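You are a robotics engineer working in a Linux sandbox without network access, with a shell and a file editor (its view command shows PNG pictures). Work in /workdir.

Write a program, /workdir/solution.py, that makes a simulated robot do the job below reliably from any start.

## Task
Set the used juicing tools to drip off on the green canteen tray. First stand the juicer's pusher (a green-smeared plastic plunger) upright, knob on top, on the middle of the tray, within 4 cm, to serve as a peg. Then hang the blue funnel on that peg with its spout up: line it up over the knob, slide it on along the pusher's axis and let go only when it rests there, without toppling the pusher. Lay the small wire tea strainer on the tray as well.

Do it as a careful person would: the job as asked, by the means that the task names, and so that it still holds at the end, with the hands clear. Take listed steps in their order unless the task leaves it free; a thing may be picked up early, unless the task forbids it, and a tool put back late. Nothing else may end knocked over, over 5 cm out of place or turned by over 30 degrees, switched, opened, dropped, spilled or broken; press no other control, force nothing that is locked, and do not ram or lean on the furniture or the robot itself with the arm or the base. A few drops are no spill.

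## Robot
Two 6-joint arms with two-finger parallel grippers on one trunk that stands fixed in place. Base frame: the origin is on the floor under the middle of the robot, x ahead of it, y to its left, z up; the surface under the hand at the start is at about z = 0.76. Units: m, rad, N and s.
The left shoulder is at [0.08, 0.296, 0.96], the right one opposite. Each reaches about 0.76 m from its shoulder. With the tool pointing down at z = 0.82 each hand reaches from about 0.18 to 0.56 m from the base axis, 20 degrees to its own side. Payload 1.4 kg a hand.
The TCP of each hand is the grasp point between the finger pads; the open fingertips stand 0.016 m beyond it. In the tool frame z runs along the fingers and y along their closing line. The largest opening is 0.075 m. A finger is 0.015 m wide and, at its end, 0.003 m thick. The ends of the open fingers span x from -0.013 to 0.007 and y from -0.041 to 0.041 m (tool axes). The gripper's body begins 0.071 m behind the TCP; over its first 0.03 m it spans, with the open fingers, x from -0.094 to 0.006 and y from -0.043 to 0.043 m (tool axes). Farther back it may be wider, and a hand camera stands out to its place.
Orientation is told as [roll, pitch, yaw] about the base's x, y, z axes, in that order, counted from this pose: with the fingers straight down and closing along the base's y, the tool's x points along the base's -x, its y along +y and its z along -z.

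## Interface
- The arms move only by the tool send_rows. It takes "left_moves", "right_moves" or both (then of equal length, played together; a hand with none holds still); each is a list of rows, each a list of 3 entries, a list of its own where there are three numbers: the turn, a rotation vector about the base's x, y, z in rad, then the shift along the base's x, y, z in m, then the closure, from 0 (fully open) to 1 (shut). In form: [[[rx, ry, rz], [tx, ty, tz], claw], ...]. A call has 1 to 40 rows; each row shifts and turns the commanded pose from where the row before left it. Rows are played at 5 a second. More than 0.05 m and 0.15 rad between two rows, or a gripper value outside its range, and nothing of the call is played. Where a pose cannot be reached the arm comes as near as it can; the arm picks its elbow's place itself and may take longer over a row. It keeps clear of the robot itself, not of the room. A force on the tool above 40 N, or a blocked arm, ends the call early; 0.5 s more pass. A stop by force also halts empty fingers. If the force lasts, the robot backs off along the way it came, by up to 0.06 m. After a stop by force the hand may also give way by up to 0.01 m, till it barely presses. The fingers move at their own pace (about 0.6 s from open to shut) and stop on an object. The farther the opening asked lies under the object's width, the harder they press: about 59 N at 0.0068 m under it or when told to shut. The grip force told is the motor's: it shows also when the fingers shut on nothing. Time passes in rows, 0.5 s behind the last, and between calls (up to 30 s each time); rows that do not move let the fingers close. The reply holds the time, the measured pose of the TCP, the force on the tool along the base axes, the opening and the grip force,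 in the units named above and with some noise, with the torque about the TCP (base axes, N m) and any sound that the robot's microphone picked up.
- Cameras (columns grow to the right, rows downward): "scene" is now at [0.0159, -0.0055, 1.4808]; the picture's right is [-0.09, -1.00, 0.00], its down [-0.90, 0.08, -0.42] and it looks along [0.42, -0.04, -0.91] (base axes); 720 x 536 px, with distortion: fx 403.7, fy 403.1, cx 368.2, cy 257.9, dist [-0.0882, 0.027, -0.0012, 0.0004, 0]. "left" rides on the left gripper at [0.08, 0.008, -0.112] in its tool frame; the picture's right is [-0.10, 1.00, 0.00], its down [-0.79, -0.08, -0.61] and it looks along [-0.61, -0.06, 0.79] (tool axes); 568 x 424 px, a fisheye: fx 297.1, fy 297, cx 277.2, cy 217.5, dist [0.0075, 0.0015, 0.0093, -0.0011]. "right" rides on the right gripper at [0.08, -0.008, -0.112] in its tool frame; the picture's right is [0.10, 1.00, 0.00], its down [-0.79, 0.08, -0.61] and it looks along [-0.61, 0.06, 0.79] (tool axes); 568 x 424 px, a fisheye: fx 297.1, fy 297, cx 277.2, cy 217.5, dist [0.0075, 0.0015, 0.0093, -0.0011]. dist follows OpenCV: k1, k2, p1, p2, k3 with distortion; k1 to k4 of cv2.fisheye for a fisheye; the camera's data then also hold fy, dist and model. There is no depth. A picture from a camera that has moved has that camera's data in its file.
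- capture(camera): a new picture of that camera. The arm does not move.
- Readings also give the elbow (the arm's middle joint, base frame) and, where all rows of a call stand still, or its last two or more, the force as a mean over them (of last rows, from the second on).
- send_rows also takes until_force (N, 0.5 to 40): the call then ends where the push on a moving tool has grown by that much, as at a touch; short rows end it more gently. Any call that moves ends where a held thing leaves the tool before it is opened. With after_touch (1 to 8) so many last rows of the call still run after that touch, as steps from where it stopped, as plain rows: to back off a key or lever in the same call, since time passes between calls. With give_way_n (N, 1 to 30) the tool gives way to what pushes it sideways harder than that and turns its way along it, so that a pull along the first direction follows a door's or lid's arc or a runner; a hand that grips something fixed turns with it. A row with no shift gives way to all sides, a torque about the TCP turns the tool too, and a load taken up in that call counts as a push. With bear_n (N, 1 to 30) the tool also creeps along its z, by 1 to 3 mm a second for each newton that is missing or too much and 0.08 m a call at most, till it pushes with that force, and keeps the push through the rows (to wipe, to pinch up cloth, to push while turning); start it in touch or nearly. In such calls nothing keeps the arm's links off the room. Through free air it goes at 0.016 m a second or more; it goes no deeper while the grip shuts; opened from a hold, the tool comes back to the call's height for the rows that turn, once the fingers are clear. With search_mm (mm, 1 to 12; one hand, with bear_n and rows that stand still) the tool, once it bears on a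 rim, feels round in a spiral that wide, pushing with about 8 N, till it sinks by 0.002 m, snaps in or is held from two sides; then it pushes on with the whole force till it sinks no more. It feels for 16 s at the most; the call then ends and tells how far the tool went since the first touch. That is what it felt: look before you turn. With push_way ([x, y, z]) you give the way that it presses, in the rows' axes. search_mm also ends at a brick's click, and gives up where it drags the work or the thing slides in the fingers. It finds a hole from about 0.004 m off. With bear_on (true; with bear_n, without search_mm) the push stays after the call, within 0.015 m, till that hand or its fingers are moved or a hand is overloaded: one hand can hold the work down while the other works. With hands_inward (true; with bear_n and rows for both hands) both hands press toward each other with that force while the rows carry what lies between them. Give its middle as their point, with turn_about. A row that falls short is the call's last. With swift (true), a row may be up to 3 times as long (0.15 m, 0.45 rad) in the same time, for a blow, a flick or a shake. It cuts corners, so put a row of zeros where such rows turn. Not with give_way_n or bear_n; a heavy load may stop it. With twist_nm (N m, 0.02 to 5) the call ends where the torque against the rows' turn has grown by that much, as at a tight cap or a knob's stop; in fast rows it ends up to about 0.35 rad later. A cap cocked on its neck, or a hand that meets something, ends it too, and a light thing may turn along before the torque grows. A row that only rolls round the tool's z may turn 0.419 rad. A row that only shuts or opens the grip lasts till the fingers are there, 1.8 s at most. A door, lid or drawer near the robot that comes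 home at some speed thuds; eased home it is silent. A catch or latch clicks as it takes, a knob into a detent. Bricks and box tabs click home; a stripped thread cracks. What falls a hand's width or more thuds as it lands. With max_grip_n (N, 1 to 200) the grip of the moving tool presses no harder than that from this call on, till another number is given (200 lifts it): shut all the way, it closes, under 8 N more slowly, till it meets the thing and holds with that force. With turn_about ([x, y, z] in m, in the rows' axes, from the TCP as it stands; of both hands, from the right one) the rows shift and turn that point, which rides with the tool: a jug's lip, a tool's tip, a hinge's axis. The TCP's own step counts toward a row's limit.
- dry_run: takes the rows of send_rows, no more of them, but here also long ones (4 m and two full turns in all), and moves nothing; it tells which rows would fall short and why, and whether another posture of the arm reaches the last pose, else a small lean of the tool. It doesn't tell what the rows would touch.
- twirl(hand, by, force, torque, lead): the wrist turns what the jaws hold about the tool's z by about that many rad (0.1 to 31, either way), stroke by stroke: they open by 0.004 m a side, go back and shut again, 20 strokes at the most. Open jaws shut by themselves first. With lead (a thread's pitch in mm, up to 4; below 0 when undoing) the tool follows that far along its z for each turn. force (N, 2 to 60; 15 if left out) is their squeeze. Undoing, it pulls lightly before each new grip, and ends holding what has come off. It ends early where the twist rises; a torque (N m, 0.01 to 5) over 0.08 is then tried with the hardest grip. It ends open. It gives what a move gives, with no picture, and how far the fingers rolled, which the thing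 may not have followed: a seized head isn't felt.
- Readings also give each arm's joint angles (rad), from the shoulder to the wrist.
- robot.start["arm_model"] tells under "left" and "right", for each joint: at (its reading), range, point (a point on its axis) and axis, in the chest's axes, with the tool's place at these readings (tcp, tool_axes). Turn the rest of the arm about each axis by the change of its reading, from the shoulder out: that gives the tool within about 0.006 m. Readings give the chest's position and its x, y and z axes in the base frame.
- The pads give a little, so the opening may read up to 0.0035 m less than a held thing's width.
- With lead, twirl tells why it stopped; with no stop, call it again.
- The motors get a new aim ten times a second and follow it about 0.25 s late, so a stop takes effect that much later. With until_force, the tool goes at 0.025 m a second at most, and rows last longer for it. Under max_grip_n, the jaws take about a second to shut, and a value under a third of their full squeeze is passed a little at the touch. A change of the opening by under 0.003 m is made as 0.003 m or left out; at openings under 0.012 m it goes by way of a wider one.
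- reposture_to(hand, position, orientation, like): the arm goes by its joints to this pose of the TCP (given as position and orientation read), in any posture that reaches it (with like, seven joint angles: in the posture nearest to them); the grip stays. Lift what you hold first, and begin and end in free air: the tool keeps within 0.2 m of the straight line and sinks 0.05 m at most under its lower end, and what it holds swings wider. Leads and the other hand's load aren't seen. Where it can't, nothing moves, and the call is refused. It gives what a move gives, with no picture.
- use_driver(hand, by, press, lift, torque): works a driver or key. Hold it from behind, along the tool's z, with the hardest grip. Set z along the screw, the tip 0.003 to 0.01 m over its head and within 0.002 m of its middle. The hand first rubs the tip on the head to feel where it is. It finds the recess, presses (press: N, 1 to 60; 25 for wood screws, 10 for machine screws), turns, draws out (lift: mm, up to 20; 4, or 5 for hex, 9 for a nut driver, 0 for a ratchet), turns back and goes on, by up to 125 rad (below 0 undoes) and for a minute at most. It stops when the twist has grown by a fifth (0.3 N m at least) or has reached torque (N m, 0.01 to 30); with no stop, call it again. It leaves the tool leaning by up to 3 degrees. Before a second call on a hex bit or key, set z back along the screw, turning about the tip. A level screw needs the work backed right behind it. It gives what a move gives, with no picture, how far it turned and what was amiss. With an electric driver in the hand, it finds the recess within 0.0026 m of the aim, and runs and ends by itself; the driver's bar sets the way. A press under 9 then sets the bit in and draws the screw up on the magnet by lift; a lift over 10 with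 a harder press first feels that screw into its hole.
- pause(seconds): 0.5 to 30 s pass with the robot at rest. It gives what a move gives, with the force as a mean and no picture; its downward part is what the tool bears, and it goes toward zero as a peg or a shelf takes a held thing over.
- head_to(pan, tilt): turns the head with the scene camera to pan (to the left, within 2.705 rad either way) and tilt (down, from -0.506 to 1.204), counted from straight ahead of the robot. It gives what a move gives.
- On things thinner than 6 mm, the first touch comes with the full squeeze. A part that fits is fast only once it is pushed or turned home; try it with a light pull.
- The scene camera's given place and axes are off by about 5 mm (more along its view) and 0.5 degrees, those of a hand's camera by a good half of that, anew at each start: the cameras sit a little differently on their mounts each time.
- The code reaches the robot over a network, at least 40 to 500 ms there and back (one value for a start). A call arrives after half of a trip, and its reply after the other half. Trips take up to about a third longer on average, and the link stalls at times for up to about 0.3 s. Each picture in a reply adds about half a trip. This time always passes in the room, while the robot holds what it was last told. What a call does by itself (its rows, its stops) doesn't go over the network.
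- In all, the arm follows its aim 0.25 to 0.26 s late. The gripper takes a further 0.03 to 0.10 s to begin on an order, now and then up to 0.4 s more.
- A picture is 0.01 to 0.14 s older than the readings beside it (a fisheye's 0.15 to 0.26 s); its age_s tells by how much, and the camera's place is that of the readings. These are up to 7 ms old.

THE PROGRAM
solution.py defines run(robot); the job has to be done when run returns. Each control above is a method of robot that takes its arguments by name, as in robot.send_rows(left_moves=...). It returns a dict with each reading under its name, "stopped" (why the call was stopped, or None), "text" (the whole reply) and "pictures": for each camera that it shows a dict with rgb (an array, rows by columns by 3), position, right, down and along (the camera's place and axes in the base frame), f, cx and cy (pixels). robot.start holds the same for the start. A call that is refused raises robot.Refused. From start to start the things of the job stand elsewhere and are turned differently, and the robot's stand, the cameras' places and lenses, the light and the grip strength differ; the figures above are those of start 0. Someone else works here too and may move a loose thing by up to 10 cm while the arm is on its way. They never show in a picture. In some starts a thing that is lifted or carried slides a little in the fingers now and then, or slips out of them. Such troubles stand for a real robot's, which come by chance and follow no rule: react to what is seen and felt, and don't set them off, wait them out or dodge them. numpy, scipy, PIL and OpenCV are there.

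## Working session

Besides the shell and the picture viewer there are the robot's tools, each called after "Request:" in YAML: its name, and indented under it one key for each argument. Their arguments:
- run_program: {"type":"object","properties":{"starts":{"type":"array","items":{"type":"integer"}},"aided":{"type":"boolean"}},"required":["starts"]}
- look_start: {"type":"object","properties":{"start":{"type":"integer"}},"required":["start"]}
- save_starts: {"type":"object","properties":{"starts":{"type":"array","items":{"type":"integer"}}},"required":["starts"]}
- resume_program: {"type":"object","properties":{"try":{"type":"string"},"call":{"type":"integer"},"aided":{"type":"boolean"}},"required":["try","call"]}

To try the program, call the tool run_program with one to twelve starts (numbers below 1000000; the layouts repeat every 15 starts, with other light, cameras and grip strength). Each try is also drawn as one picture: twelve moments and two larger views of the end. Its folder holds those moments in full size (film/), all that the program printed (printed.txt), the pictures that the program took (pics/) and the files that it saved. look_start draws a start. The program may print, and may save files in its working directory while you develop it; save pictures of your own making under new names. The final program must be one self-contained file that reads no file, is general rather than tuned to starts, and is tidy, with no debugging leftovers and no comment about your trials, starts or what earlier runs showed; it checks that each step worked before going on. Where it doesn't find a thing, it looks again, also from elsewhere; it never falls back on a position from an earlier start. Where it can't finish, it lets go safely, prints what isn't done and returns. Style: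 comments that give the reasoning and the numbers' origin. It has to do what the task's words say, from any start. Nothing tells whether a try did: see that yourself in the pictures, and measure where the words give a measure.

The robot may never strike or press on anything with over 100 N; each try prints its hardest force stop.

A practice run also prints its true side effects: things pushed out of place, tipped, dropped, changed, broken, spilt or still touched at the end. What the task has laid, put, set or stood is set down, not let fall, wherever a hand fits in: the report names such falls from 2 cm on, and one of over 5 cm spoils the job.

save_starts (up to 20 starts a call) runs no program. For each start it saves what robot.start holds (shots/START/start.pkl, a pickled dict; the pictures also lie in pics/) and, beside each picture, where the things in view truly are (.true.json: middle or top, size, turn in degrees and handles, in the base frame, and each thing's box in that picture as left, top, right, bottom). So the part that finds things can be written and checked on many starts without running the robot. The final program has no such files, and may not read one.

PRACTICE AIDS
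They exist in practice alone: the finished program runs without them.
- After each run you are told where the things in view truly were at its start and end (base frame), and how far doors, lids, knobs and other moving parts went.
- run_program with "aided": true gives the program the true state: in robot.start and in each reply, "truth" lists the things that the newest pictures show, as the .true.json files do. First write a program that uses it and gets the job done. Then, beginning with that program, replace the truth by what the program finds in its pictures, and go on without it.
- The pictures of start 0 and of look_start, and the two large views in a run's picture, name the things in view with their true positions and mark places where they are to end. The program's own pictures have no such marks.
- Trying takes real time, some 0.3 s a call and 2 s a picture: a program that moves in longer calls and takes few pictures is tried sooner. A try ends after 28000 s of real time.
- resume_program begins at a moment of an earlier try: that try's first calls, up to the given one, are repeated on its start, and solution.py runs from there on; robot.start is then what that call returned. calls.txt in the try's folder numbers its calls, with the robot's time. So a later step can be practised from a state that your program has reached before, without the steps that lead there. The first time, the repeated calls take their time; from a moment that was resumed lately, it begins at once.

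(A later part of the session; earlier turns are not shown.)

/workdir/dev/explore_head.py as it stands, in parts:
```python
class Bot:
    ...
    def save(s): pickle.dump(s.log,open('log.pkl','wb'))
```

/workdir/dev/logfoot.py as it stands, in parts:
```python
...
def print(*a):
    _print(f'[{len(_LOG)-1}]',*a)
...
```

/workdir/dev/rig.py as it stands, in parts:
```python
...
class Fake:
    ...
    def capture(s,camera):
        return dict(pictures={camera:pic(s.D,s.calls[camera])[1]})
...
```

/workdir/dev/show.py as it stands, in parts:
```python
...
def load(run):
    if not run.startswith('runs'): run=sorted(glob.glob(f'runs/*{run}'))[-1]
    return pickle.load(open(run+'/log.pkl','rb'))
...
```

View /workdir/runs/028_start122/film.png

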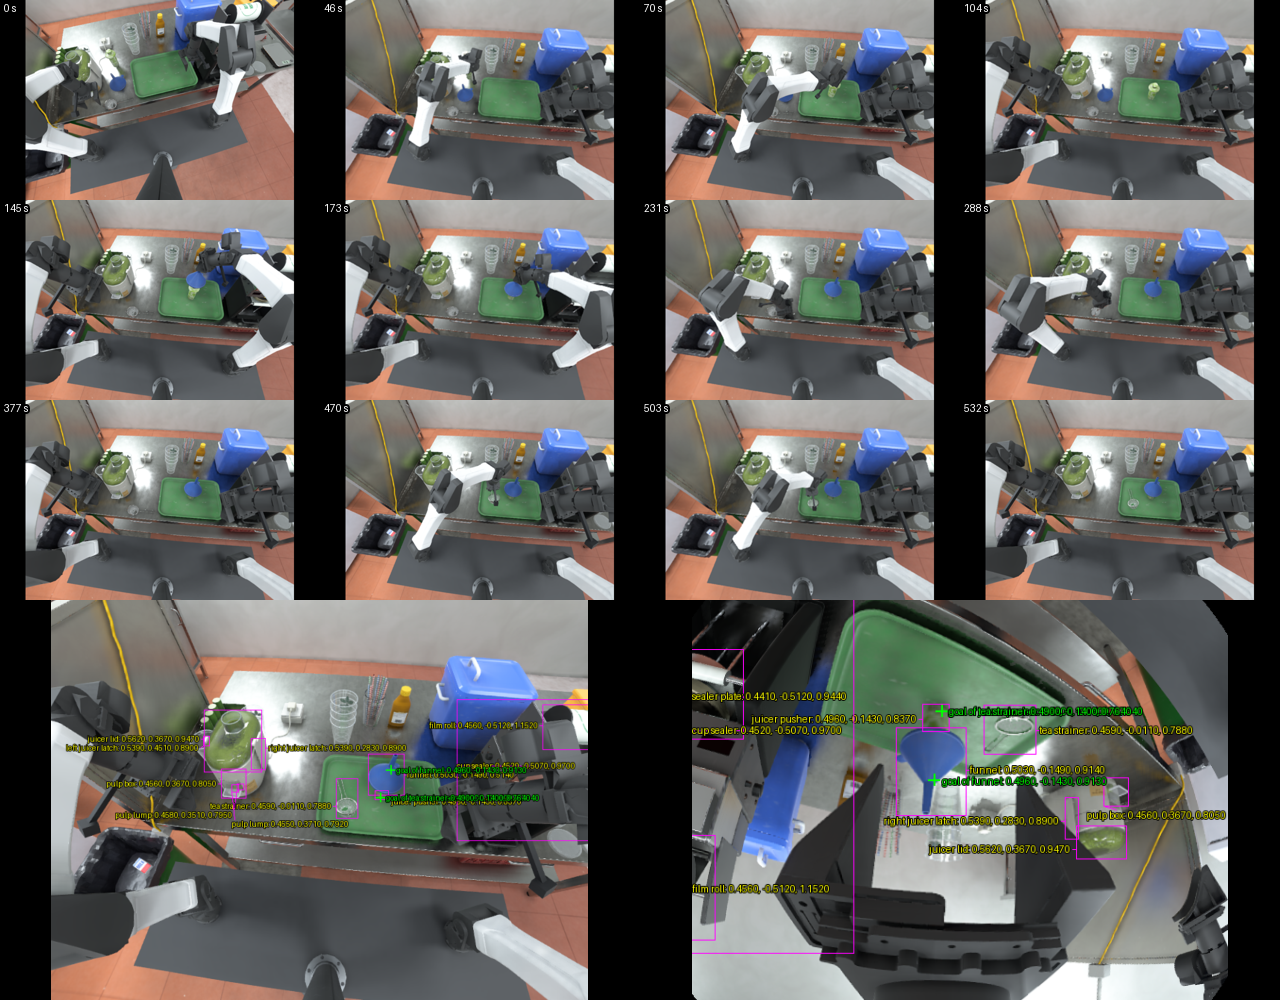

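```bash
cd /workdir/runs/028_start122; sed -n 122,134p calls.txt | tr '\n' '|'; echo; ls pics | grep left.png | tr '\n' ' '; python3 - <<'E'
import json,glob,cv2,numpy as np
fs=sorted(glob.glob('pics/*_left.png'))
sel=[]
for f in fs:
    j=json.load(open(f[:-4]+'.json')); 
    print(f,{k:j[k] for k in j if k in('position','along','t')})
E
```

```text
122 206.6 s capture|123 213.4 s send_rows|124 215.1 s send_rows|125 215.5 s capture|126 218.2 s send_rows|127 218.6 s capture|128 221.2 s send_rows|129 221.6 s capture|130 223.9 s send_rows|131 224.3 s capture|132 226.5 s send_rows|133 228.0 s send_rows|134 229.5 s send_rows|
000_left.png 002_left.png 008_left.png 013_left.png 017_left.png 019_left.png 022_left.png 033_left.png 036_left.png 037_left.png 041_left.png 059_left.png 070_left.png 095_left.png 099_left.png 104_left.png 131_left.png 141_left.png 145_left.png 148_left.png 150_left.png 152_left.png 161_left.png 163_left.png 169_left.png 259_left.png 263_left.png 267_left.png 269_left.png 273_left.png 278_left.png 281_left.png 283_left.png 285_left.png 287_left.png 289_left.png 291_left.png 293_left.png 295_left.png 298_left.png 299_left.png 305_left.png 307_left.png 309_left.png 310_left.png 314_left.png 319_left.png 345_left.png 354_left.png pics/000_left.png {'position': [0.2264, 0.3087, 0.9956], 'along': [0.6173, -0.0644, -0.7841]}
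pics/002_left.png {'position': [0.1521, 0.4057, 1.1482], 'along': [0.7416, -0.4054, -0.5345]}
pics/008_left.png {'position': [0.1519, 0.4058, 1.148], 'along': [0.7414, -0.4051, -0.535]}
pics/013_left.png {'position': [0.4882, 0.0962, 0.9288], 'along': [0.8632, 0.4385, 0.25]}
pics/017_left.png {'position': [0.5009, 0.0946, 0.9135], 'along': [0.8544, 0.4442, 0.2696]}
pics/019_left.png {'position': [0.5136, 0.1041, 0.8927], 'along': [0.8479, 0.4533, 0.275]}
pics/022_left.png {'position': [0.5255, 0.1107, 0.8803], 'along': [0.855, 0.4491, 0.2595]}
pics/033_left.png {'position': [0.5272, 0.1097, 0.9257], 'along': [0.8558, 0.4502, 0.2549]}
pics/036_left.png {'position': [0.3874, -0.0309, 0.9488], 'along': [0.7187, -0.6733, 0.1739]}
pics/037_left.png {'position': [0.3875, -0.031, 0.9488], 'along': [0.7187, -0.6733, 0.174]}
pics/041_left.png {'position': [0.3823, -0.0567, 0.9462], 'along': [0.7135, -0.6753, 0.1869]}
pics/059_left.png {'position': [0.3835, -0.0601, 0.9012], 'along': [0.7139, -0.6661, 0.2159]}
pics/070_left.png {'position': [0.1459, 0.3843, 1.1601], 'along': [0.7682, -0.415, -0.4874]}
pics/095_left.png {'position': [0.1463, 0.3842, 1.1608], 'along': [0.7695, -0.4145, -0.4858]}
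pics/099_left.png {'position': [0.1463, 0.3842, 1.1609], 'along': [0.7695, -0.4145, -0.4857]}
pics/104_left.png {'position': [0.1463, 0.3842, 1.1609], 'along': [0.7696, -0.4145, -0.4857]}
pics/131_left.png {'position': [0.1463, 0.3842, 1.1611], 'along': [0.7697, -0.4143, -0.4856]}
pics/141_left.png {'position': [0.1399, 0.4139, 1.151], 'along': [0.7492, -0.413, -0.5178]}
pics/145_left.png {'position': [0.3406, 0.3061, 0.9304], 'along': [0.0507, -0.8557, -0.515]}
pics/148_left.png {'position': [0.3361, 0.2847, 0.9097], 'along': [0.0492, -0.8556, -0.5153]}
pics/150_left.png {'position': [0.3357, 0.2796, 0.8813], 'along': [0.0426, -0.8472, -0.5295]}
pics/152_left.png {'position': [0.3337, 0.273, 0.8646], 'along': [0.0522, -0.8466, -0.5298]}
pics/161_left.png {'position': [0.3321, 0.2733, 0.9324], 'along': [0.0573, -0.8583, -0.5099]}
pics/163_left.png {'position': [0.3292, 0.2673, 0.9392], 'along': [0.1312, -0.8531, -0.5049]}
pics/169_left.png {'position': [0.3355, 0.2752, 0.9853], 'along': [0.0544, -0.8529, -0.5192]}
pics/259_left.png {'position': [0.1485, 0.4034, 1.1464], 'along': [0.7498, -0.4145, -0.5158]}
pics/263_left.png {'position': [0.3469, 0.3243, 0.9093], 'along': [0.0775, -0.9308, -0.3573]}
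pics/267_left.png {'position': [0.3377, 0.3042, 0.8857], 'along': [0.0651, -0.9215, -0.3829]}
pics/269_left.png {'position': [0.3423, 0.2935, 0.8668], 'along': [0.0723, -0.9236, -0.3764]}
pics/273_left.png {'position': [0.3402, 0.2873, 0.844], 'along': [0.0746, -0.9218, -0.3802]}
pics/278_left.png {'position': [0.3388, 0.2889, 0.9081], 'along': [0.0665, -0.9256, -0.3726]}
pics/281_left.png {'position': [0.3355, 0.2779, 0.9136], 'along': [0.1563, -0.9176, -0.3655]}
pics/283_left.png {'position': [0.3315, 0.2489, 0.9149], 'along': [0.3272, -0.8695, -0.37]}
pics/285_left.png {'position': [0.33, 0.2156, 0.915], 'along': [0.484, -0.7948, -0.3663]}
pics/287_left.png {'position': [0.3325, 0.1787, 0.9182], 'along': [0.6319, -0.6865, -0.3596]}
pics/289_left.png {'position': [0.3379, 0.1381, 0.9169], 'along': [0.7528, -0.5537, -0.3561]}
pics/291_left.png {'position': [0.3445, 0.0952, 0.9181], 'along': [0.8429, -0.4014, -0.3585]}
pics/293_left.png {'position': [0.3583, 0.0496, 0.9213], 'along': [0.902, -0.2344, -0.3627]}
pics/295_left.png {'position': [0.376, 0.0027, 0.9232], 'along': [0.9295, -0.0549, -0.3646]}
pics/298_left.png {'position': [0.376, 0.0026, 0.9231], 'along': [0.9295, -0.055, -0.3646]}
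pics/299_left.png {'position': [0.3759, 0.0026, 0.9231], 'along': [0.9295, -0.055, -0.3647]}
pics/305_left.png {'position': [0.3749, -0.0013, 0.9367], 'along': [0.9459, -0.0118, -0.3242]}
pics/307_left.png {'position': [0.3561, -0.0184, 0.9313], 'along': [0.934, 0.0702, -0.3502]}
pics/309_left.png {'position': [0.3379, -0.037, 0.9189], 'along': [0.9169, 0.1501, -0.3699]}
pics/310_left.png {'position': [0.3379, -0.037, 0.919], 'along': [0.917, 0.15, -0.3697]}
pics/314_left.png {'position': [0.3447, -0.0363, 0.9246], 'along': [0.9158, 0.1425, -0.3756]}
pics/319_left.png {'position': [0.3469, -0.0319, 0.8896], 'along': [0.9105, 0.1389, -0.3893]}
pics/345_left.png {'position': [0.3489, -0.0343, 0.8497], 'along': [0.9161, 0.1336, -0.378]}
pics/354_left.png {'position': [0.1409, 0.4026, 1.1506], 'along': [0.7441, -0.4408, -0.502]}
```

```bash
cd /workdir; cat > solution.py <<'E'
def run(robot):
    print(robot.start["text"].split("right_position")[0], [l for l in robot.start["text"].splitlines() if "stop" in l or "reach" in l or "heard" in l])
    print([(t["name"], t.get("centre"), t.get("tilt")) for t in robot.start.get("truth", []) if t["name"] in ("tea strainer", "juicer", "pulp box")])
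E
python3 - <<'E'
from PIL import Image
ims=[Image.open(f'/workdir/runs/028_start122/pics/{n}_left.png').rotate(180).resize((426,318)) for n in (161,163,169)]
m=Image.new('RGB',(1278,318))
for i,im in enumerate(ims): m.paste(im,(426*i,0))
m.save('/workdir/dev/m.png')
E
```

```text
(no output)
```

Request:
resume_program:
  try: "028_start122"
  call: 143
  aided: true

```text
start 122: the program ran to its end; ended at 247 s after 0 calls; force stops 0; side effects: small strainer is still touched; picture: runs/029_start122/film.png
truly, at the start (base frame, m): juicer pusher middle [0.652, 0.178, 0.833], turned 76.0 degrees; serving tray top [0.49, -0.14, 0.764], turned -90.0 degrees; funnel middle [0.491, 0.176, 0.822], turned -33.0 degrees; tea strainer middle [0.338, 0.186, 0.784], turned 98.0 degrees; pulp lump middle [0.458, 0.351, 0.795], turned 160.0 degrees; pulp lump middle [0.455, 0.371, 0.792], turned 99.0 degrees; pulp lump middle [0.459, 0.35, 0.779], turned -39.0 degrees; pulp box middle [0.456, 0.367, 0.805], turned -90.0 degrees; pulp lump middle [0.458, 0.379, 0.78], turned -89.0 degrees; pulp lump middle [0.488, 0.349, 0.789], turned -108.0 degrees; pulp lump middle [0.487, 0.379, 0.797], turned -149.0 degrees; canteen tray middle [0.49, -0.14, 0.771], turned -90.0 degrees; sealer drawer middle [0.416, -0.512, 0.822], slid to 0.0 (shut 0.0, open 0.125); sealer plate middle [0.441, -0.512, 0.944], slid to -0.0 (shut 0.0, open 0.026); pulp lump middle [0.487, 0.383, 0.782], turned 10.0 degrees; cup sealer middle [0.452, -0.507, 0.97], turned -90.0 degrees
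truly, at the end (base frame, m): juicer pusher middle [0.496, -0.143, 0.837], turned 7.0 degrees; serving tray top [0.49, -0.14, 0.764], turned -90.0 degrees; funnel middle [0.503, -0.149, 0.914], turned -34.0 degrees; tea strainer middle [0.343, 0.177, 0.874], turned 104.0 degrees; right juicer latch middle [0.539, 0.283, 0.89], turned to 0.0 degrees (shut 0.0, open 28.0); pulp lump middle [0.458, 0.351, 0.795], turned 160.0 degrees; pulp lump middle [0.459, 0.35, 0.779], turned -39.0 degrees; pulp lump middle [0.455, 0.371, 0.792], turned 99.0 degrees; pulp box middle [0.456, 0.367, 0.805], turned -90.0 degrees; pulp lump middle [0.488, 0.349, 0.789], turned -108.0 degrees; pulp lump middle [0.487, 0.379, 0.797], turned -149.0 degrees; pulp lump middle [0.487, 0.383, 0.782], turned 10.0 degrees; tool drawer middle [0.488, 0.2, 0.647], slid to 0.0 (shut 0.0, open 0.34); juicer lid middle [0.562, 0.367, 0.947], turned -90.0 degrees; juicer middle [0.584, 0.367, 0.835], turned -90.0 degrees; left juicer latch middle [0.539, 0.451, 0.89], turned to 0.0 degrees (shut 0.0, open 28.0)
truly, parts that move: sealer drawer slides from 0 (shut) to 125 (open) mm: 0 at the start, 0 to 0 on the way, 0 at the end; sealer plate slides from 0 (shut) to 26 (open) mm: -0 at the start, -0 to -0 on the way, -0 at the end; right juicer latch turns from 0 (shut) to 28 (open) degrees: 0 at the start, 0 to 0 on the way, 0 at the end; film roll turns from 0 (shut) to 360 (open) degrees: -0 at the start, -0 to -0 on the way, -0 at the end; left juicer latch turns from 0 (shut) to 28 (open) degrees: 0 at the start, 0 to 0 on the way, 0 at the end; golden syrup bottle flip lid turns from 0 (shut) to 150 (open) degrees: -0 at the start, -0 to -0 on the way, -0 at the end; tool drawer slides from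 0 (shut) to 340 (open) mm: 0 at the start, 0 to 0 on the way, 0 at the end
t: 246.4
left_position: [0.3482, 0.1516, 0.91]
left_orientation: [0.051, -0.384, -1.391]
left_ft_force: [-0.3, 1.1, -2.7]
left_mean force: [-0.2, 1.24, -3.38]
left_torque: [-0.07, -0.03, -0.06]
left_grip_width: 0.0169
left_finger_force: 57.0
left_joint angles: [0.436, 0.086, 0.0, 2.011, 0.773, 1.292, -0.906]
left_elbow: [0.099, 0.2821, 1.223]
 []
[('tea strainer', [0.343, 0.177, 0.874], 55), ('pulp box', [0.456, 0.367, 0.805], 0)]
```

View /workdir/dev/m.png

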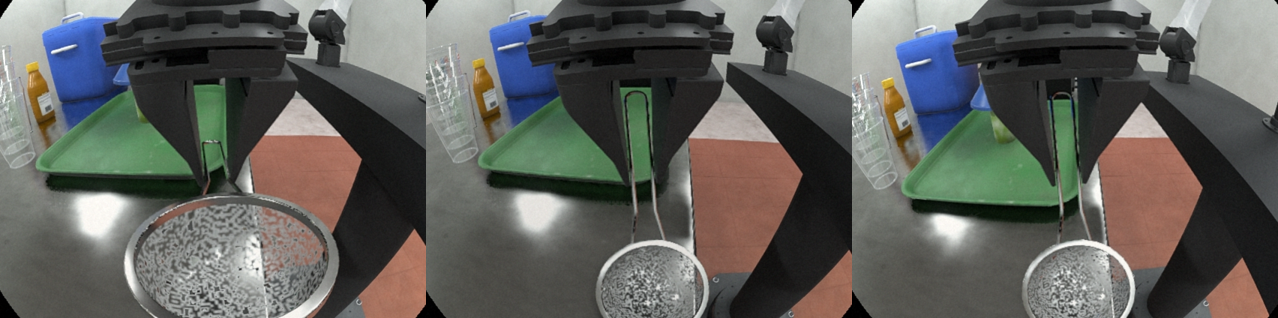

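```bash
cd /workdir && cp solution.py /tmp/stub.py && cat /tmp/stub.py && cp /tmp/solution_028.py solution.py && wc -l solution.py && cmp solution.py runs/028_start113/solution.py && echo same; ls runs/028_start122; sed -n 135,235p runs/028_start122/calls.txt | cut -c1-220
```

```text
def run(robot):
    print(robot.start["text"].split("right_position")[0], [l for l in robot.start["text"].splitlines() if "stop" in l or "reach" in l or "heard" in l])
    print([(t["name"], t.get("centre"), t.get("tilt")) for t in robot.start.get("truth", []) if t["name"] in ("tea strainer", "juicer", "pulp box")])
1550 solution.py
same
calls.txt
film
film.png
pics
printed.txt
solution.py
135 231.0 s send_rows
136 232.9 s send_rows
137 235.8 s send_rows
138 237.3 s send_rows
139 237.7 s capture
140 241.2 s send_rows
141 241.6 s capture
142 244.9 s send_rows
143 246.4 s send_rows
144 247.9 s send_rows
145 250.6 s send_rows
146 251.0 s capture
147 253.4 s send_rows
148 254.9 s send_rows
149 256.4 s send_rows
150 257.9 s send_rows
151 259.4 s send_rows
152 260.9 s send_rows
153 262.4 s send_rows
154 263.9 s send_rows
155 265.4 s send_rows
156 267.0 s send_rows
157 268.4 s send_rows
158 269.9 s send_rows
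159 271.4 s send_rows
160 272.9 s send_rows
161 274.4 s send_rows
162 275.9 s send_rows
163 277.4 s send_rows
164 278.9 s send_rows
165 280.4 s send_rows
166 281.9 s send_rows
167 283.4 s send_rows
168 285.0 s send_rows
169 286.5 s send_rows
170 287.9 s send_rows
171 289.4 s send_rows
172 290.9 s send_rows
173 292.4 s send_rows
174 293.9 s send_rows
175 295.5 s send_rows
176 296.9 s send_rows
177 298.4 s send_rows
178 299.9 s send_rows
179 301.4 s send_rows
180 303.0 s send_rows
181 304.5 s send_rows
182 306.0 s send_rows
183 307.5 s send_rows
184 309.0 s send_rows
185 310.4 s send_rows
186 312.0 s send_rows
187 313.4 s send_rows
188 314.9 s send_rows
189 316.4 s send_rows
190 317.9 s send_rows
191 319.4 s send_rows
192 320.9 s send_rows
193 322.4 s send_rows
194 323.9 s send_rows
195 325.3 s send_rows
196 326.8 s send_rows
197 328.3 s send_rows
198 329.8 s send_rows
199 331.4 s send_rows
200 332.9 s send_rows
201 334.4 s send_rows
202 335.9 s send_rows
203 337.4 s send_rows
204 338.8 s send_rows
205 340.3 s send_rows
206 341.8 s send_rows
207 343.3 s send_rows
208 344.8 s send_rows
209 346.3 s send_rows
210 347.8 s send_rows
211 349.3 s send_rows
212 350.8 s send_rows
213 352.2 s send_rows
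214 353.7 s send_rows
215 355.2 s send_rows
216 356.7 s send_rows
217 358.2 s send_rows
218 359.7 s send_rows
219 361.2 s send_rows
220 362.7 s send_rows
221 364.2 s send_rows
222 366.1 s send_rows
223 367.3 s send_rows
224 368.7 s head_to
225 374.8 s send_rows
226 376.5 s send_rows
227 376.9 s capture
228 377.6 s capture
229 378.2 s capture
230 393.3 s send_rows
231 395.0 s send_rows
232 395.4 s capture
233 398.2 s send_rows
234 399.7 s send_rows
235 400.1 s capture
```

```bash
cd /workdir && cat src/e_hand.py
```

```text
# ---------------------------------------------------------------------------------------------
# The hands

class Hand:
    """One arm with its gripper and camera.

    The true pose is some millimetres and degrees off the reading.  That error is measured with
    the hand's camera and holds for poses nearby.  The reading in turn trails the aim, so the aim
    is corrected till the reading is right.
    """

    def __init__(self, robot, side):
        self.robot, self.side, self.arm = robot, side, Arm(robot.start, side)
        self.note(robot.start)
        self.aim, self.claw = self.reading, 0.0
        self.error = np.eye(4)
        camera = View(robot.start["pictures"][side]).stated
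        self.mount = self.stated_mount = inv(self.reading) @ camera
        self.load = None    # what it holds
        self.grip = None    # the tool's pose in the frame of what it holds
        self.width = None   # of what it holds, at the grip

    @property
    def pose(self):
        return self.reading @ self.error

    @property
    def holds(self):
        return self.load is not None and self.opening > self.width / 2

    def note(self, reply):
        axes = Rotation.from_euler("xyz", reply[self.side + "_orientation"]).as_matrix()
        self.reading = frame(reply[self.side + "_position"], axes @ tool_axes(0, 0))
        self.opening = reply[self.side + "_grip_width"]
        self.force = reply[self.side + "_ft_force"]

    def send(self, aims):
        """One row to each aim, then two at rest, so that a picture taken next is not stale."""
        aims = self.arm.within_reach(np.array([*aims, aims[-1], aims[-1]]))
        while aims:
            batch, aims = aims[:40], aims[40:]
            steps = map(step_between, [self.aim, *batch], batch)
            rows = [[step[3:].tolist(), step[:3].tolist(), self.claw] for step in steps]
            try:
                reply = self.robot.send_rows(**{self.side + "_moves": rows})
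            except self.robot.Refused as refusal:
                raise Setback(f"a move of the {self.side} arm was refused: {refusal}") from None
            self.note(reply)
            # A row that falls short also ends the call, and leaves the aim where the tool is.
            # That does no harm within the routes' margin of the end.
            stop, short = reply["stopped"], "out of reach" in reply["text"]
            self.aim = self.reading if stop or short else batch[-1]
            if self.load:
                self.load.pose = self.pose @ inv(self.grip)
            if stop or norm((self.aim - batch[-1])[:3, 3]) > 0.03:
                raise Setback(f"the {self.side} arm was stopped: {stop or 'out of reach'}")

    def go(self, route):
        """Through the poses of the route at 0.125 m/s, aiming high by what a load makes it sag."""
        aims, sag = [self.aim], 0.006 * UP * bool(self.load)
        for pose in route:
            aims += line_between(aims[-1], shifted(pose @ inv(self.error), sag), 0.025)
        self.send(aims[1:])

    def nudge(self, shift, rotation=(0, 0, 0)):
        """Move the aim at 0.05 m/s; the lead that it has on the tool stays."""
        self.send(line_between(self.aim, stepped(self.aim, np.r_[shift, rotation]), 0.01))

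    def settle(self, pose, within):
        """Close in on the pose.  Friction holds the joints back, so it takes a few steps."""
        for _ in range(6):
            miss = step_between(self.pose, pose)
            if max(norm(miss[:3]), 0.1 * norm(miss[3:])) < within:
                return
            self.nudge(miss[:3], miss[3:])
            lead = step_between(self.reading, self.aim)[:3]
            # Friction and weight account for up to 0.03 m and 20 N at full reach, 7 N upwards.
            if norm(lead) > 0.04 or norm(self.force) > 25 or self.force[2] > 10:
                self.nudge(-lead)
                raise Setback(f"something holds the {self.side} hand back")

    def lower(self, drop, doubt):
        """Lower the load till it rests, which should be after drop, give or take doubt (m).

        The force reading is too rough for things this light.  But once the load rests, the tool
        stays behind its aim by 2 mm more with every step of 2 mm.  The joints also stick and
        slip by some 3 mm, so a touch that comes too early has to show twice as clearly.  A load
        that gives way in the fingers hides all that; then twice the friction's force ends it.
        """
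        expected, lags = self.pose[2, 3] - drop, []
        self.nudge(-max(drop - doubt, 0) * UP)
        for _ in range(15 + round(doubt / 0.001)):
            lags.append(self.reading[2, 3] - self.aim[2, 3])
            steps = 3 if self.pose[2, 3] < expected + 0.007 else 6
            if lags[-1] > max(lags[:-steps], default=np.inf) + 0.0015 * steps or self.force[2] > 14:
                dbg('lowered', round(1000 * (self.pose[2, 3] - expected), 1), 'after', len(lags))
                self.nudge(0.001 * steps * UP)      # take the push off; the load stays down
                return True
            self.nudge(-0.002 * UP)
        return False

    def set_opening(self, opening):
        self.claw = float(np.clip(1 - opening / FULL_OPENING, 0, 1))
        self.send([self.aim])

    def withdraw(self):
        """Up and back along the fingers, which takes them off a knob, a spout or a handle."""
        self.nudge((backed_off(self.pose, 0.05, 0.04) - self.pose)[:3, 3])

    def balls(self, poses, opening, carried=np.zeros((0, 4))):
        """Arm, gripper and the balls carried (tool frame) at the poses, and the arm's leeway."""
        poses = np.asarray(poses)
        links, leeway = self.arm.links(poses @ inv(self.error))
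        own = np.r_[hand_balls(opening), carried]
        centres = own[:, :3] @ np.swapaxes(poses[:, :3, :3], 1, 2) + poses[:, None, :3, 3]
        own = np.dstack([centres, np.broadcast_to(own[:, 3], centres.shape[:2])])
        return np.concatenate([links, own], 1), leeway

    def body(self):
        return self.balls([self.pose], self.opening)[0][0]

    def clearance(self, poses, width, room):
        """For each pose the least of the arm's leeway and of the gaps, also on the fingertips'
        way as they close to this width.  The counter's height is known well, so 5 mm over it
        are as good as 30 mm from anything else."""
        wide = opening_for(width)
        closing = np.r_[hand_balls((wide + width) / 2), hand_balls(width)]
        balls, leeway = self.balls(poses, wide, closing[closing[:, 2] > -0.01])
        centres, radii = balls[..., :3], balls[..., 3]
        gaps = np.minimum(room.gaps(centres) - radii, 6 * (room.heights(centres) - radii))
        return np.minimum(gaps.min(1), leeway)

    def view(self):
        view = View(self.robot.capture(camera=self.side)["pictures"][self.side])
        self.reading = view.stated @ inv(self.stated_mount)
        view.pose = self.pose @ self.mount
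        return view

    def mask_gripper(self, view):
        view.mask_fingers(Fingers(self.pose, self.opening))
        body = placed(self.pose, grid([-0.09, 0.008], [-0.055, 0, 0.055], [-0.06, -0.1]))
        cv2.fillConvexPoly(view.usable, cv2.convexHull(view.project(body).astype(np.int32)), 0)

    def calibrate(self):
        """The camera sits some 3 mm off its stated place; the fingers in its picture tell how.
        They are so near that this shifts them by 10 pixels, hence the starts all around."""
        view = self.view()
        fingers = Fingers(self.pose, self.opening)
        align_best(view, around(view.pose, 0.005) + around(view.pose, 0.01), [(view, fingers)],
                   {view: slack(0.004, 0.004, 0.3, 0.3)}, (8, 8, 5, 3, 2))
        self.mount = inv(self.pose) @ view.pose

    def adopt(self, view):
        """Take over what a fit has found out about the camera's pose and that of the load."""
        error = inv(self.reading) @ view.pose @ inv(self.mount)
        if norm(error[:3, 3]) > 0.045:      # with the head camera's, it stays under 0.03 m
            raise Setback(f"the pictures do not agree with the readings of the {self.side} arm")
        self.error = error
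        if self.load:
            self.grip = inv(self.load.pose) @ self.pose
```

```bash
cd /workdir && cat src/g_job.py; cat runs/028_start122/printed.txt
```

```text
# ---------------------------------------------------------------------------------------------
# The job

def lookout(x, y, z, heading, lean):
    return frame([x, y, z], tool_axes(heading * DEG, lean * DEG))


# Where to look from: the head's pan and tilt, the left hand, the right hand.  The hands are well
# above the juicer and to the sides of the head's view.  What glare, a finger or the picture's
# edge hides from one set shows from the next.
LOOKOUTS = [((0.1, 1.0), lookout(0.25, 0.35, 1.07, -25, 20), lookout(0.24, -0.24, 1.07, 25, 28)),
            ((-0.1, 1.1), lookout(0.22, 0.33, 1.02, -5, 5), lookout(0.25, -0.25, 1.06, 0, 15)),
            ((0.4, 1.1), lookout(0.24, 0.22, 1.06, 10, 15), lookout(0.27, -0.12, 1.07, 40, 17))]
TRIES = 8       # for each step; a fall takes up to four of them
TIGHT = 0.008   # with less room than this for the hand, way is made first if that can be done

# A move: the hand takes the thing with this grip (of this width) to one of the places on the base.
Plan = namedtuple("Plan", "room thing base places hand grip width", defaults=[None] * 6)


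def approach(thing, grips, share):
    """The tool's poses on the way in to grips, with a share of the way still to go.  At first all
    of the hand is above the thing, so it does no harm if that has been moved."""
    poses = thing.pose @ grips
    rise = thing.cloud()[:, 2].max() + 0.055 - poses[..., 2, 3]
    return backed_off(poses, share * rise, share * 0.055)


class Job:
    def __init__(self, robot):
        self.robot = robot
        self.hands = [Hand(robot, side) for side in ("left", "right")]
        self.scene = Scene(robot, self.hands)
        self.things = self.scene.things
        self.tried = []         # the tool's poses at the grips that it has gone for
        self.steps = {self.stand_pusher: "stand the pusher on the middle of the tray",
                      self.hang_funnel: "hang the funnel on the pusher",
                      self.lay_strainer: "lay the strainer on the tray"}

    # -- Moving and looking

    def rise(self):
        """The hands start in free air and hide the counter: straight up first, then aside."""
        for hand, goal in zip(self.hands, LOOKOUTS[0][1:]):
            ups = [lookout(*hand.pose[:2, 3], 1.05, 0, lean) for lean in range(10, 70, 5)]
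            leeway = hand.balls(ups, FULL_OPENING)[1]
            hand.go([ups[np.argmax(np.minimum(leeway, 0.01))], goal])
            hand.calibrate()

    def travel(self, hand, goal):
        """Take the hand to the goal, a margin clear of everything or as clear as at either end."""
        load, room = hand.load, self.scene.room(hand, hand.load)
        points = placed(inv(hand.grip), load.skin[::3]) if load else np.zeros((0, 3))

        def gaps(poses):
            balls, leeway = hand.balls(poses, hand.opening, np.c_[points, np.zeros(len(points))])
            centres, radii = balls[..., :3], balls[..., 3]
            return np.c_[np.minimum(room.gaps(centres), room.heights(centres)) - radii,
                         leeway + 0.025]

        def passable(a, b):
            return (gaps(line_between(a, b, 0.012)) >= needed).all()

        for margin in (0.03, 0.015):
            needed = np.minimum(gaps([hand.pose, goal]).min(0) - 0.003, margin)
            if route := find_route(hand.pose, goal, passable, carrying=bool(load)):
                dbg('route', [p[:3, 3].round(3).tolist() for p in route], needed.min().round(3), margin)
                return self.carry(hand, route) if load else hand.go(route)
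        raise Setback(f"the {hand.side} hand has no free way")

    def carry(self, hand, route):
        """A load that slides down in the fingers could catch on the tray's rim and drag the tray
        along.  So within its own length of the rim it is looked at after every 0.05 m."""
        load, grip = hand.load, hand.grip
        way = np.concatenate([line_between(*leg, 0.025) for leg in zip([hand.pose, *route], route)])
        length = norm(load.skin - grip[:3, 3], axis=1).max()
        near = cKDTree(self.things[Tray].cloud()).query(way[:, :3, 3])[0] < length + 0.02
        for stage in np.split(way, [i for i in range(2, len(way), 2) if near[i:i + 2].any()]):
            hand.go(stage)
            self.scene.find_in_hand(hand, self.scene.view(hand))
            if load.off(hand.pose @ inv(grip)) > 0.015:     # half the route's margin
                raise Setback(f"the {load.name} has slid in the fingers")

    def look_around(self, first):
        """Survey the counter from one set of lookouts after another till everything is found."""
        missing = [Funnel, Pusher, Strainer]
        for (pan, tilt), *goals in LOOKOUTS[first:] + LOOKOUTS[:first]:
            self.robot.head_to(pan=pan, tilt=tilt)
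            for hand, goal in zip(self.hands, goals):
                # While the obstacles are unknown, only the head moves.
                if self.scene.boxes and norm(hand.pose[:3, 3] - goal[:3, 3]) > 0.03:
                    with suppress(Setback):     # then it looks from where it has got to
                        self.travel(hand, goal)
                        hand.set_opening(FULL_OPENING)
            missing = self.scene.survey(missing)
            if not missing:
                return
        print("Not found:", ", ".join(kind.name for kind in missing))

    # -- Planning.  Places are poses in the frame of a base: the tray, or the pusher as a peg.

    def vacant(self, thing, base, places, margin):
        """Those of the places where the thing is clear of all but a peg that it is to hang on."""
        room = Room(self.scene.boxes, self.scene.all_but(thing, base))
        return [place for place in places
                if room.gaps(placed(base.pose @ place, thing.skin[::3])).min() > margin]

    def best_place(self, plan):
        """The place that leaves the hand most room: that room, and the place.  Among equals it is
        the one that takes the least turning."""
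        _, thing, base, places, hand, grip, width = plan
        room, poses = self.scene.room(hand, thing, base), base.pose @ places @ grip
        clear = np.min([hand.clearance(frame(up * UP) @ poses, width, room)
                        for up in (0, thing.at(base.pose @ places[0]).lift)], axis=0)
        turning = Rotation.from_matrix(poses[:, :3, :3] @ (thing.pose @ grip)[:3, :3].T)
        best = np.argmax(np.minimum(clear, 0.03) + 0.05 * np.minimum(clear, 0.06)
                         - 0.001 * turning.magnitude())
        return clear[best], places[best]

    def plan(self, thing, base, places):
        """The hand and the grip that leave most room, in taking the thing and in putting it down.

        Room beyond 0.03 m counts little.  Then a steep grip is preferred, one near the thing's
        middle and with that on the camera's side, one not tried there before, and the left hand,
        which leaves the head's view free.
        """
        places = [place @ spin for place in self.vacant(thing, base, places, 0.005)
                  for spin in thing.spins]
        options = [(-1, Plan(0))]
        ways = thing.grips(places[0]) if places else []
        for hand, (grips, width, flaw) in product(self.hands, ways):
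            room, poses = self.scene.room(hand, thing), thing.pose @ grips
            take = np.min([hand.clearance(approach(thing, grips, share), width, room)
                           for share in (0, 1)], axis=0)
            plan = Plan(0, thing, base, places, hand, grips[take.argmax()], width)
            put = self.best_place(plan)[0] if take.max() > 0 else 0     # the same for the family
            middle, least = placed(inv(grips[0]), thing.middle), np.minimum(take, put)
            worth = (np.minimum(least, 0.03) + 0.05 * (np.minimum(take, 0.06) + min(put, 0.06))
                     - 0.008 * poses[:, 2, 2] - 0.1 * norm(middle) + 0.008 * (middle[0] > 0)
                     - sum(0.01 * (norm(poses - pose, axis=(1, 2)) < 0.2) for pose in self.tried)
                     + 0.004 * (hand.side == "left") - flaw)
            options += [(worth[i], plan._replace(room=least[i], grip=grips[i]))
                        for i in np.flatnonzero(least > 0)]
        return max(options, key=lambda option: option[0])[1]

    def spare_places(self, thing):
        """A sample of places where the thing can be left, resting as it does now: on the tray,
        or on the counter to its left unless it could roll away there."""
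        spots = grid(np.arange(-2, 3) * 0.04, np.arange(-3, 4 if thing.toppled else 10) * 0.04)
        places = [shifted(rest, [x, y, Tray.floor * (y < Tray.half[1])])
                  for x, y in spots for rest in thing.rests()[int(thing.toppled)]]
        places = self.vacant(thing, self.things[Tray], places, 0.02)
        return np.random.default_rng(len(self.tried)).permutation(places)[:30]

    def plan_ahead(self, thing, base, places, movable):
        """The plan for this move or, if that is tight, for one that makes way for it: a toppled
        thing is laid down the right way round, or a neighbour is set aside."""
        def room_with(other, pose):
            other.pose, real = pose, other.pose
            room, other.pose = self.plan(thing, base, places).room, real
            return room

        tray, plan = self.things[Tray], self.plan(thing, base, places)
        for other in movable:
            if plan.room < TIGHT and (
                    thing.toppled if other is thing else
                    other is not base and room_with(other, shifted(other.pose, -UP)) > TIGHT):
                spare = self.spare_places(other)
                rooms = np.array([room_with(other, tray.pose @ place) for place in spare])
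                better = spare[rooms > max(TIGHT, 0.7 * rooms.max(initial=0))]
                dbg('detour', other.name, rooms.round(3))
                detour = self.plan_ahead(other, tray, better,
                                         [each for each in movable if each is not other])
                plan = max(plan, detour, key=lambda each: each.room)
        return plan

    # -- Handling

    def pick(self, plan):
        """Close in on the thing, with a new look before each part of the way, and grip it."""
        _, thing, _, _, hand, grip, width = plan
        self.tried.append(thing.pose @ grip)
        self.travel(hand, approach(thing, grip, 1))
        hand.set_opening(opening_for(width))
        for share in (0.6, 0.25, 0, 0):
            self.scene.watch(hand, thing)
            hand.settle(approach(thing, grip, share), 0.005 if share else 0.0015)
        if norm((hand.pose - thing.pose @ grip)[:3, 3]) > 0.006:    # more than friction leaves
            raise Setback(f"the {hand.side} hand does not get to the {thing.name}")
        hand.set_opening(0)
        dbg('width', hand.opening)
        if abs(hand.opening - width) > 0.006:
            raise Setback(f"the fingers have missed the {thing.name}")
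        hand.load, hand.grip, hand.width = thing, inv(thing.pose) @ hand.pose, width

    def descend(self, hand, base, place, rise):
        """Bring the load straight down on its place, lining it up anew each time the height has
        about halved, till touch and sight agree that it rests there."""
        load, grip, heights = hand.load, hand.grip, np.geomspace(rise, 0.018, 2 + (rise > 0.05))
        for height in heights:
            self.scene.follow(hand, base)
            if norm(step_between(grip, hand.grip)[3:]) > 10 * DEG:      # too much to turn blindly
                raise Setback(f"the {load.name} has swung in the fingers")
            hand.settle(shifted(base.pose @ place, height * UP) @ hand.grip,
                        0.003 if height > heights[-1] else 0.0015)
        touched = hand.lower(load.position[2] - (base.pose @ place)[2, 3], 0.006)
        self.scene.follow(hand, base)
        goal = base.pose @ place
        miss = step_between(goal, load.pose)
        dbg('rests', touched, (miss * [1e3, 1e3, 1e3, 57, 57, 57]).round(1))
        # The height tells most: on the tray's rim, or off the peg's axis, the load rests too high.
        # The pusher rights itself from twice this tilt.
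        aside, height, tilt = norm(miss[:2]), abs(miss[2]), norm(miss[3:5])
        if not touched or aside > 0.03 or height > 0.012 or tilt > 8 * DEG:
            raise Setback(f"the {load.name} does not come to rest in its place")
        load.pose = shifted(goal, miss[:3] * [1, 1, 0])

    def put(self, plan):
        """Carry the load over the best of the places and let it down there."""
        _, load, base, _, hand, _, _ = plan
        for last_try in (False, False, False, True):
            clear, place = self.best_place(plan._replace(grip=hand.grip))
            dbg('place', round(clear, 3), step_between(np.eye(4), place).round(3))
            if clear < -0.01:
                raise Setback(f"the {load.name} has turned too far in the fingers")
            rise = load.at(base.pose @ place).lift
            above = shifted(base.pose @ place, rise * UP)
            try:
                self.travel(hand, above @ hand.grip)
                return self.descend(hand, base, place, rise)
            except Setback:     # straight up first: any other way might drag peg or tray along
                dbg('again', __import__('sys').exc_info()[1])
                up = np.clip(load.at(above).bottom - load.bottom, 0, rise)
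                hand.settle(shifted(hand.pose, up * UP), 0.005)
                if last_try or not hand.holds:
                    raise

    def put_back(self, plan, taken):
        """Set the load down where it was taken, or failing that on whatever is below it.  If it
        has slipped out, it has to be sought anew."""
        _, load, _, _, hand, grip, width = plan
        with suppress(Setback):
            hand.set_opening(0)         # for a fresh reading of what is between the fingers
            if hand.holds:
                tool, room = taken.pose @ hand.grip, self.scene.room(hand, load)
                if hand.clearance([tool], width, room)[0] < 0:
                    tool = taken.pose @ grip    # no room to undo a swing: it goes down as it hangs
                up = taken.lift + taken.bottom - load.at(tool @ inv(hand.grip)).bottom
                self.travel(hand, shifted(tool, up * UP))
        with suppress(Setback):
            if hand.holds:
                hand.lower(load.bottom - COUNTER_Z, doubt=load.bottom - COUNTER_Z)
        if not hand.holds:
            del self.things[type(load)]
            self.scene.fallen.add(type(load))

    def move(self, thing, base, places):
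        """Move the thing to one of the places on the base, or else make way for that.  The hand
        ends empty, come what may."""
        plan = self.plan_ahead(thing, base, places, [
            other for other in self.things.values() if type(other) is not Tray])
        if plan.room <= 0:
            raise Setback(f"neither hand can move the {thing.name}")
        thing, hand = plan.thing, plan.hand
        dbg('plan', hand.side, thing.name, round(plan.room, 3), 'site', plan.grip[:3, 3].round(3), 'lean', round(np.arccos(-plan.grip[2, 2]) / DEG), 'z', (thing.pose @ plan.grip)[:3, 2].round(2), 'x', (thing.pose @ plan.grip)[:3, 0].round(2), len(plan.places))
        try:
            self.pick(plan)
            taken, error = thing.at(thing.pose), hand.error
            hand.settle(shifted(hand.pose, thing.lift * UP), 0.005)
            self.scene.find_in_hand(hand, self.scene.view(hand))
            self.put(plan)
            hand.load = None
            self.scene.fallen.discard(type(thing))
        finally:
            if hand.load:
                hand.error = error      # as it was measured there
                self.put_back(plan, taken)
            hand.load = None
            hand.set_opening(opening_for(plan.width))
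            hand.withdraw()

    # -- The steps

    def stand_pusher(self):
        self.move(self.things[Pusher], self.things[Tray], [frame(Tray.floor * UP)])

    def hang_funnel(self):
        self.move(self.things[Funnel], self.things[Pusher], [frame(Funnel.seat * UP)])

    def lay_strainer(self):
        """Anywhere on the tray's flat floor, but not under the funnel: that reaches 0.076 m from
        the middle with its tab, and the peg may stand 0.02 m off."""
        strainer, tray = self.things[Strainer], self.things[Tray]
        spots = grid(np.arange(-6, 7) * 0.015, np.arange(-10, 11) * 0.015, [Tray.floor])
        places = np.array([shifted(pose, spot) for pose in spun(np.eye(4), 15) for spot in spots])
        points = np.array([placed(place, strainer.skin)[:, :2] for place in places])
        fits = ((np.abs(points) < Tray.half_floor - 0.008).all((1, 2))
                & (norm(points, axis=2).min(1) > 0.095))
        self.move(strainer, tray, places[fits])

    def open_steps(self):
        """The steps not seen to be done, in order, each with whether it can be done now."""
        tray, pusher, funnel, strainer = map(self.things.get, (Tray, Pusher, Funnel, Strainer))
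        hangs = bool(pusher and funnel and funnel.hangs)
        # 0.04 m are allowed; 0.01 m of that is kept for what hanging the funnel may add.
        stands = (pusher and pusher.round
                  and norm((pusher.position - tray.position)[:2]) < (0.04 if hangs else 0.03))
        lies = strainer and tray.margin(strainer.cloud()) > -0.015
        steps = [(self.stand_pusher, Pusher, stands, pusher),
                 (self.hang_funnel, Funnel, hangs, funnel and stands),
                 (self.lay_strainer, Strainer, lies, strainer)]
        # What has only fallen into its place is taken up again and set down properly.
        return {step: bool(possible) for step, kind, there, possible in steps
                if not there or kind in self.scene.fallen}

    def do(self):
        tries, first = dict.fromkeys(self.steps, 0), 0
        self.rise()
        while True:
            self.look_around(first)
            step = next((step for step, possible in self.open_steps().items()
                         if possible and tries[step] < TRIES), None)
            if step is None:
                return
            tries[step] += 1
            try:
                step()
                first = 0
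            except Setback as setback:
                print(f"Could not {self.steps[step]} yet: {setback}")
                # The same lookouts might repeat a wrong finding, so repeated setbacks change them.
                first = (tries[step] - 1) % len(LOOKOUTS)


def run(robot):
    job = Job(robot)
    try:
        job.do()
    except (Setback, robot.Refused) as trouble:
        print("Giving up:", trouble)
    finally:
        left = [job.steps[step] for step in job.open_steps()]
        print("Not done: " + "; ".join(left) if left else "Done: all three tools are on the tray.")
Could not lay the strainer on the tray yet: the left arm was stopped: stopped in row 2 (left hand): the force on the tool passed its limit at 40 N (the readings are from after the stop); the commanded pose is now the measured one
Done: all three tools are on the tray.
```

```bash
cd /workdir && cat > solution.py <<'EOF'
def run(robot):
    print(robot.start["text"])
    print([(t["name"], t.get("centre"), t.get("tilt")) for t in robot.start.get("truth", [])])
    for c in ("left", "scene", "right"):
        robot.capture(camera=c)
EOF
```

```text
(no output)
```

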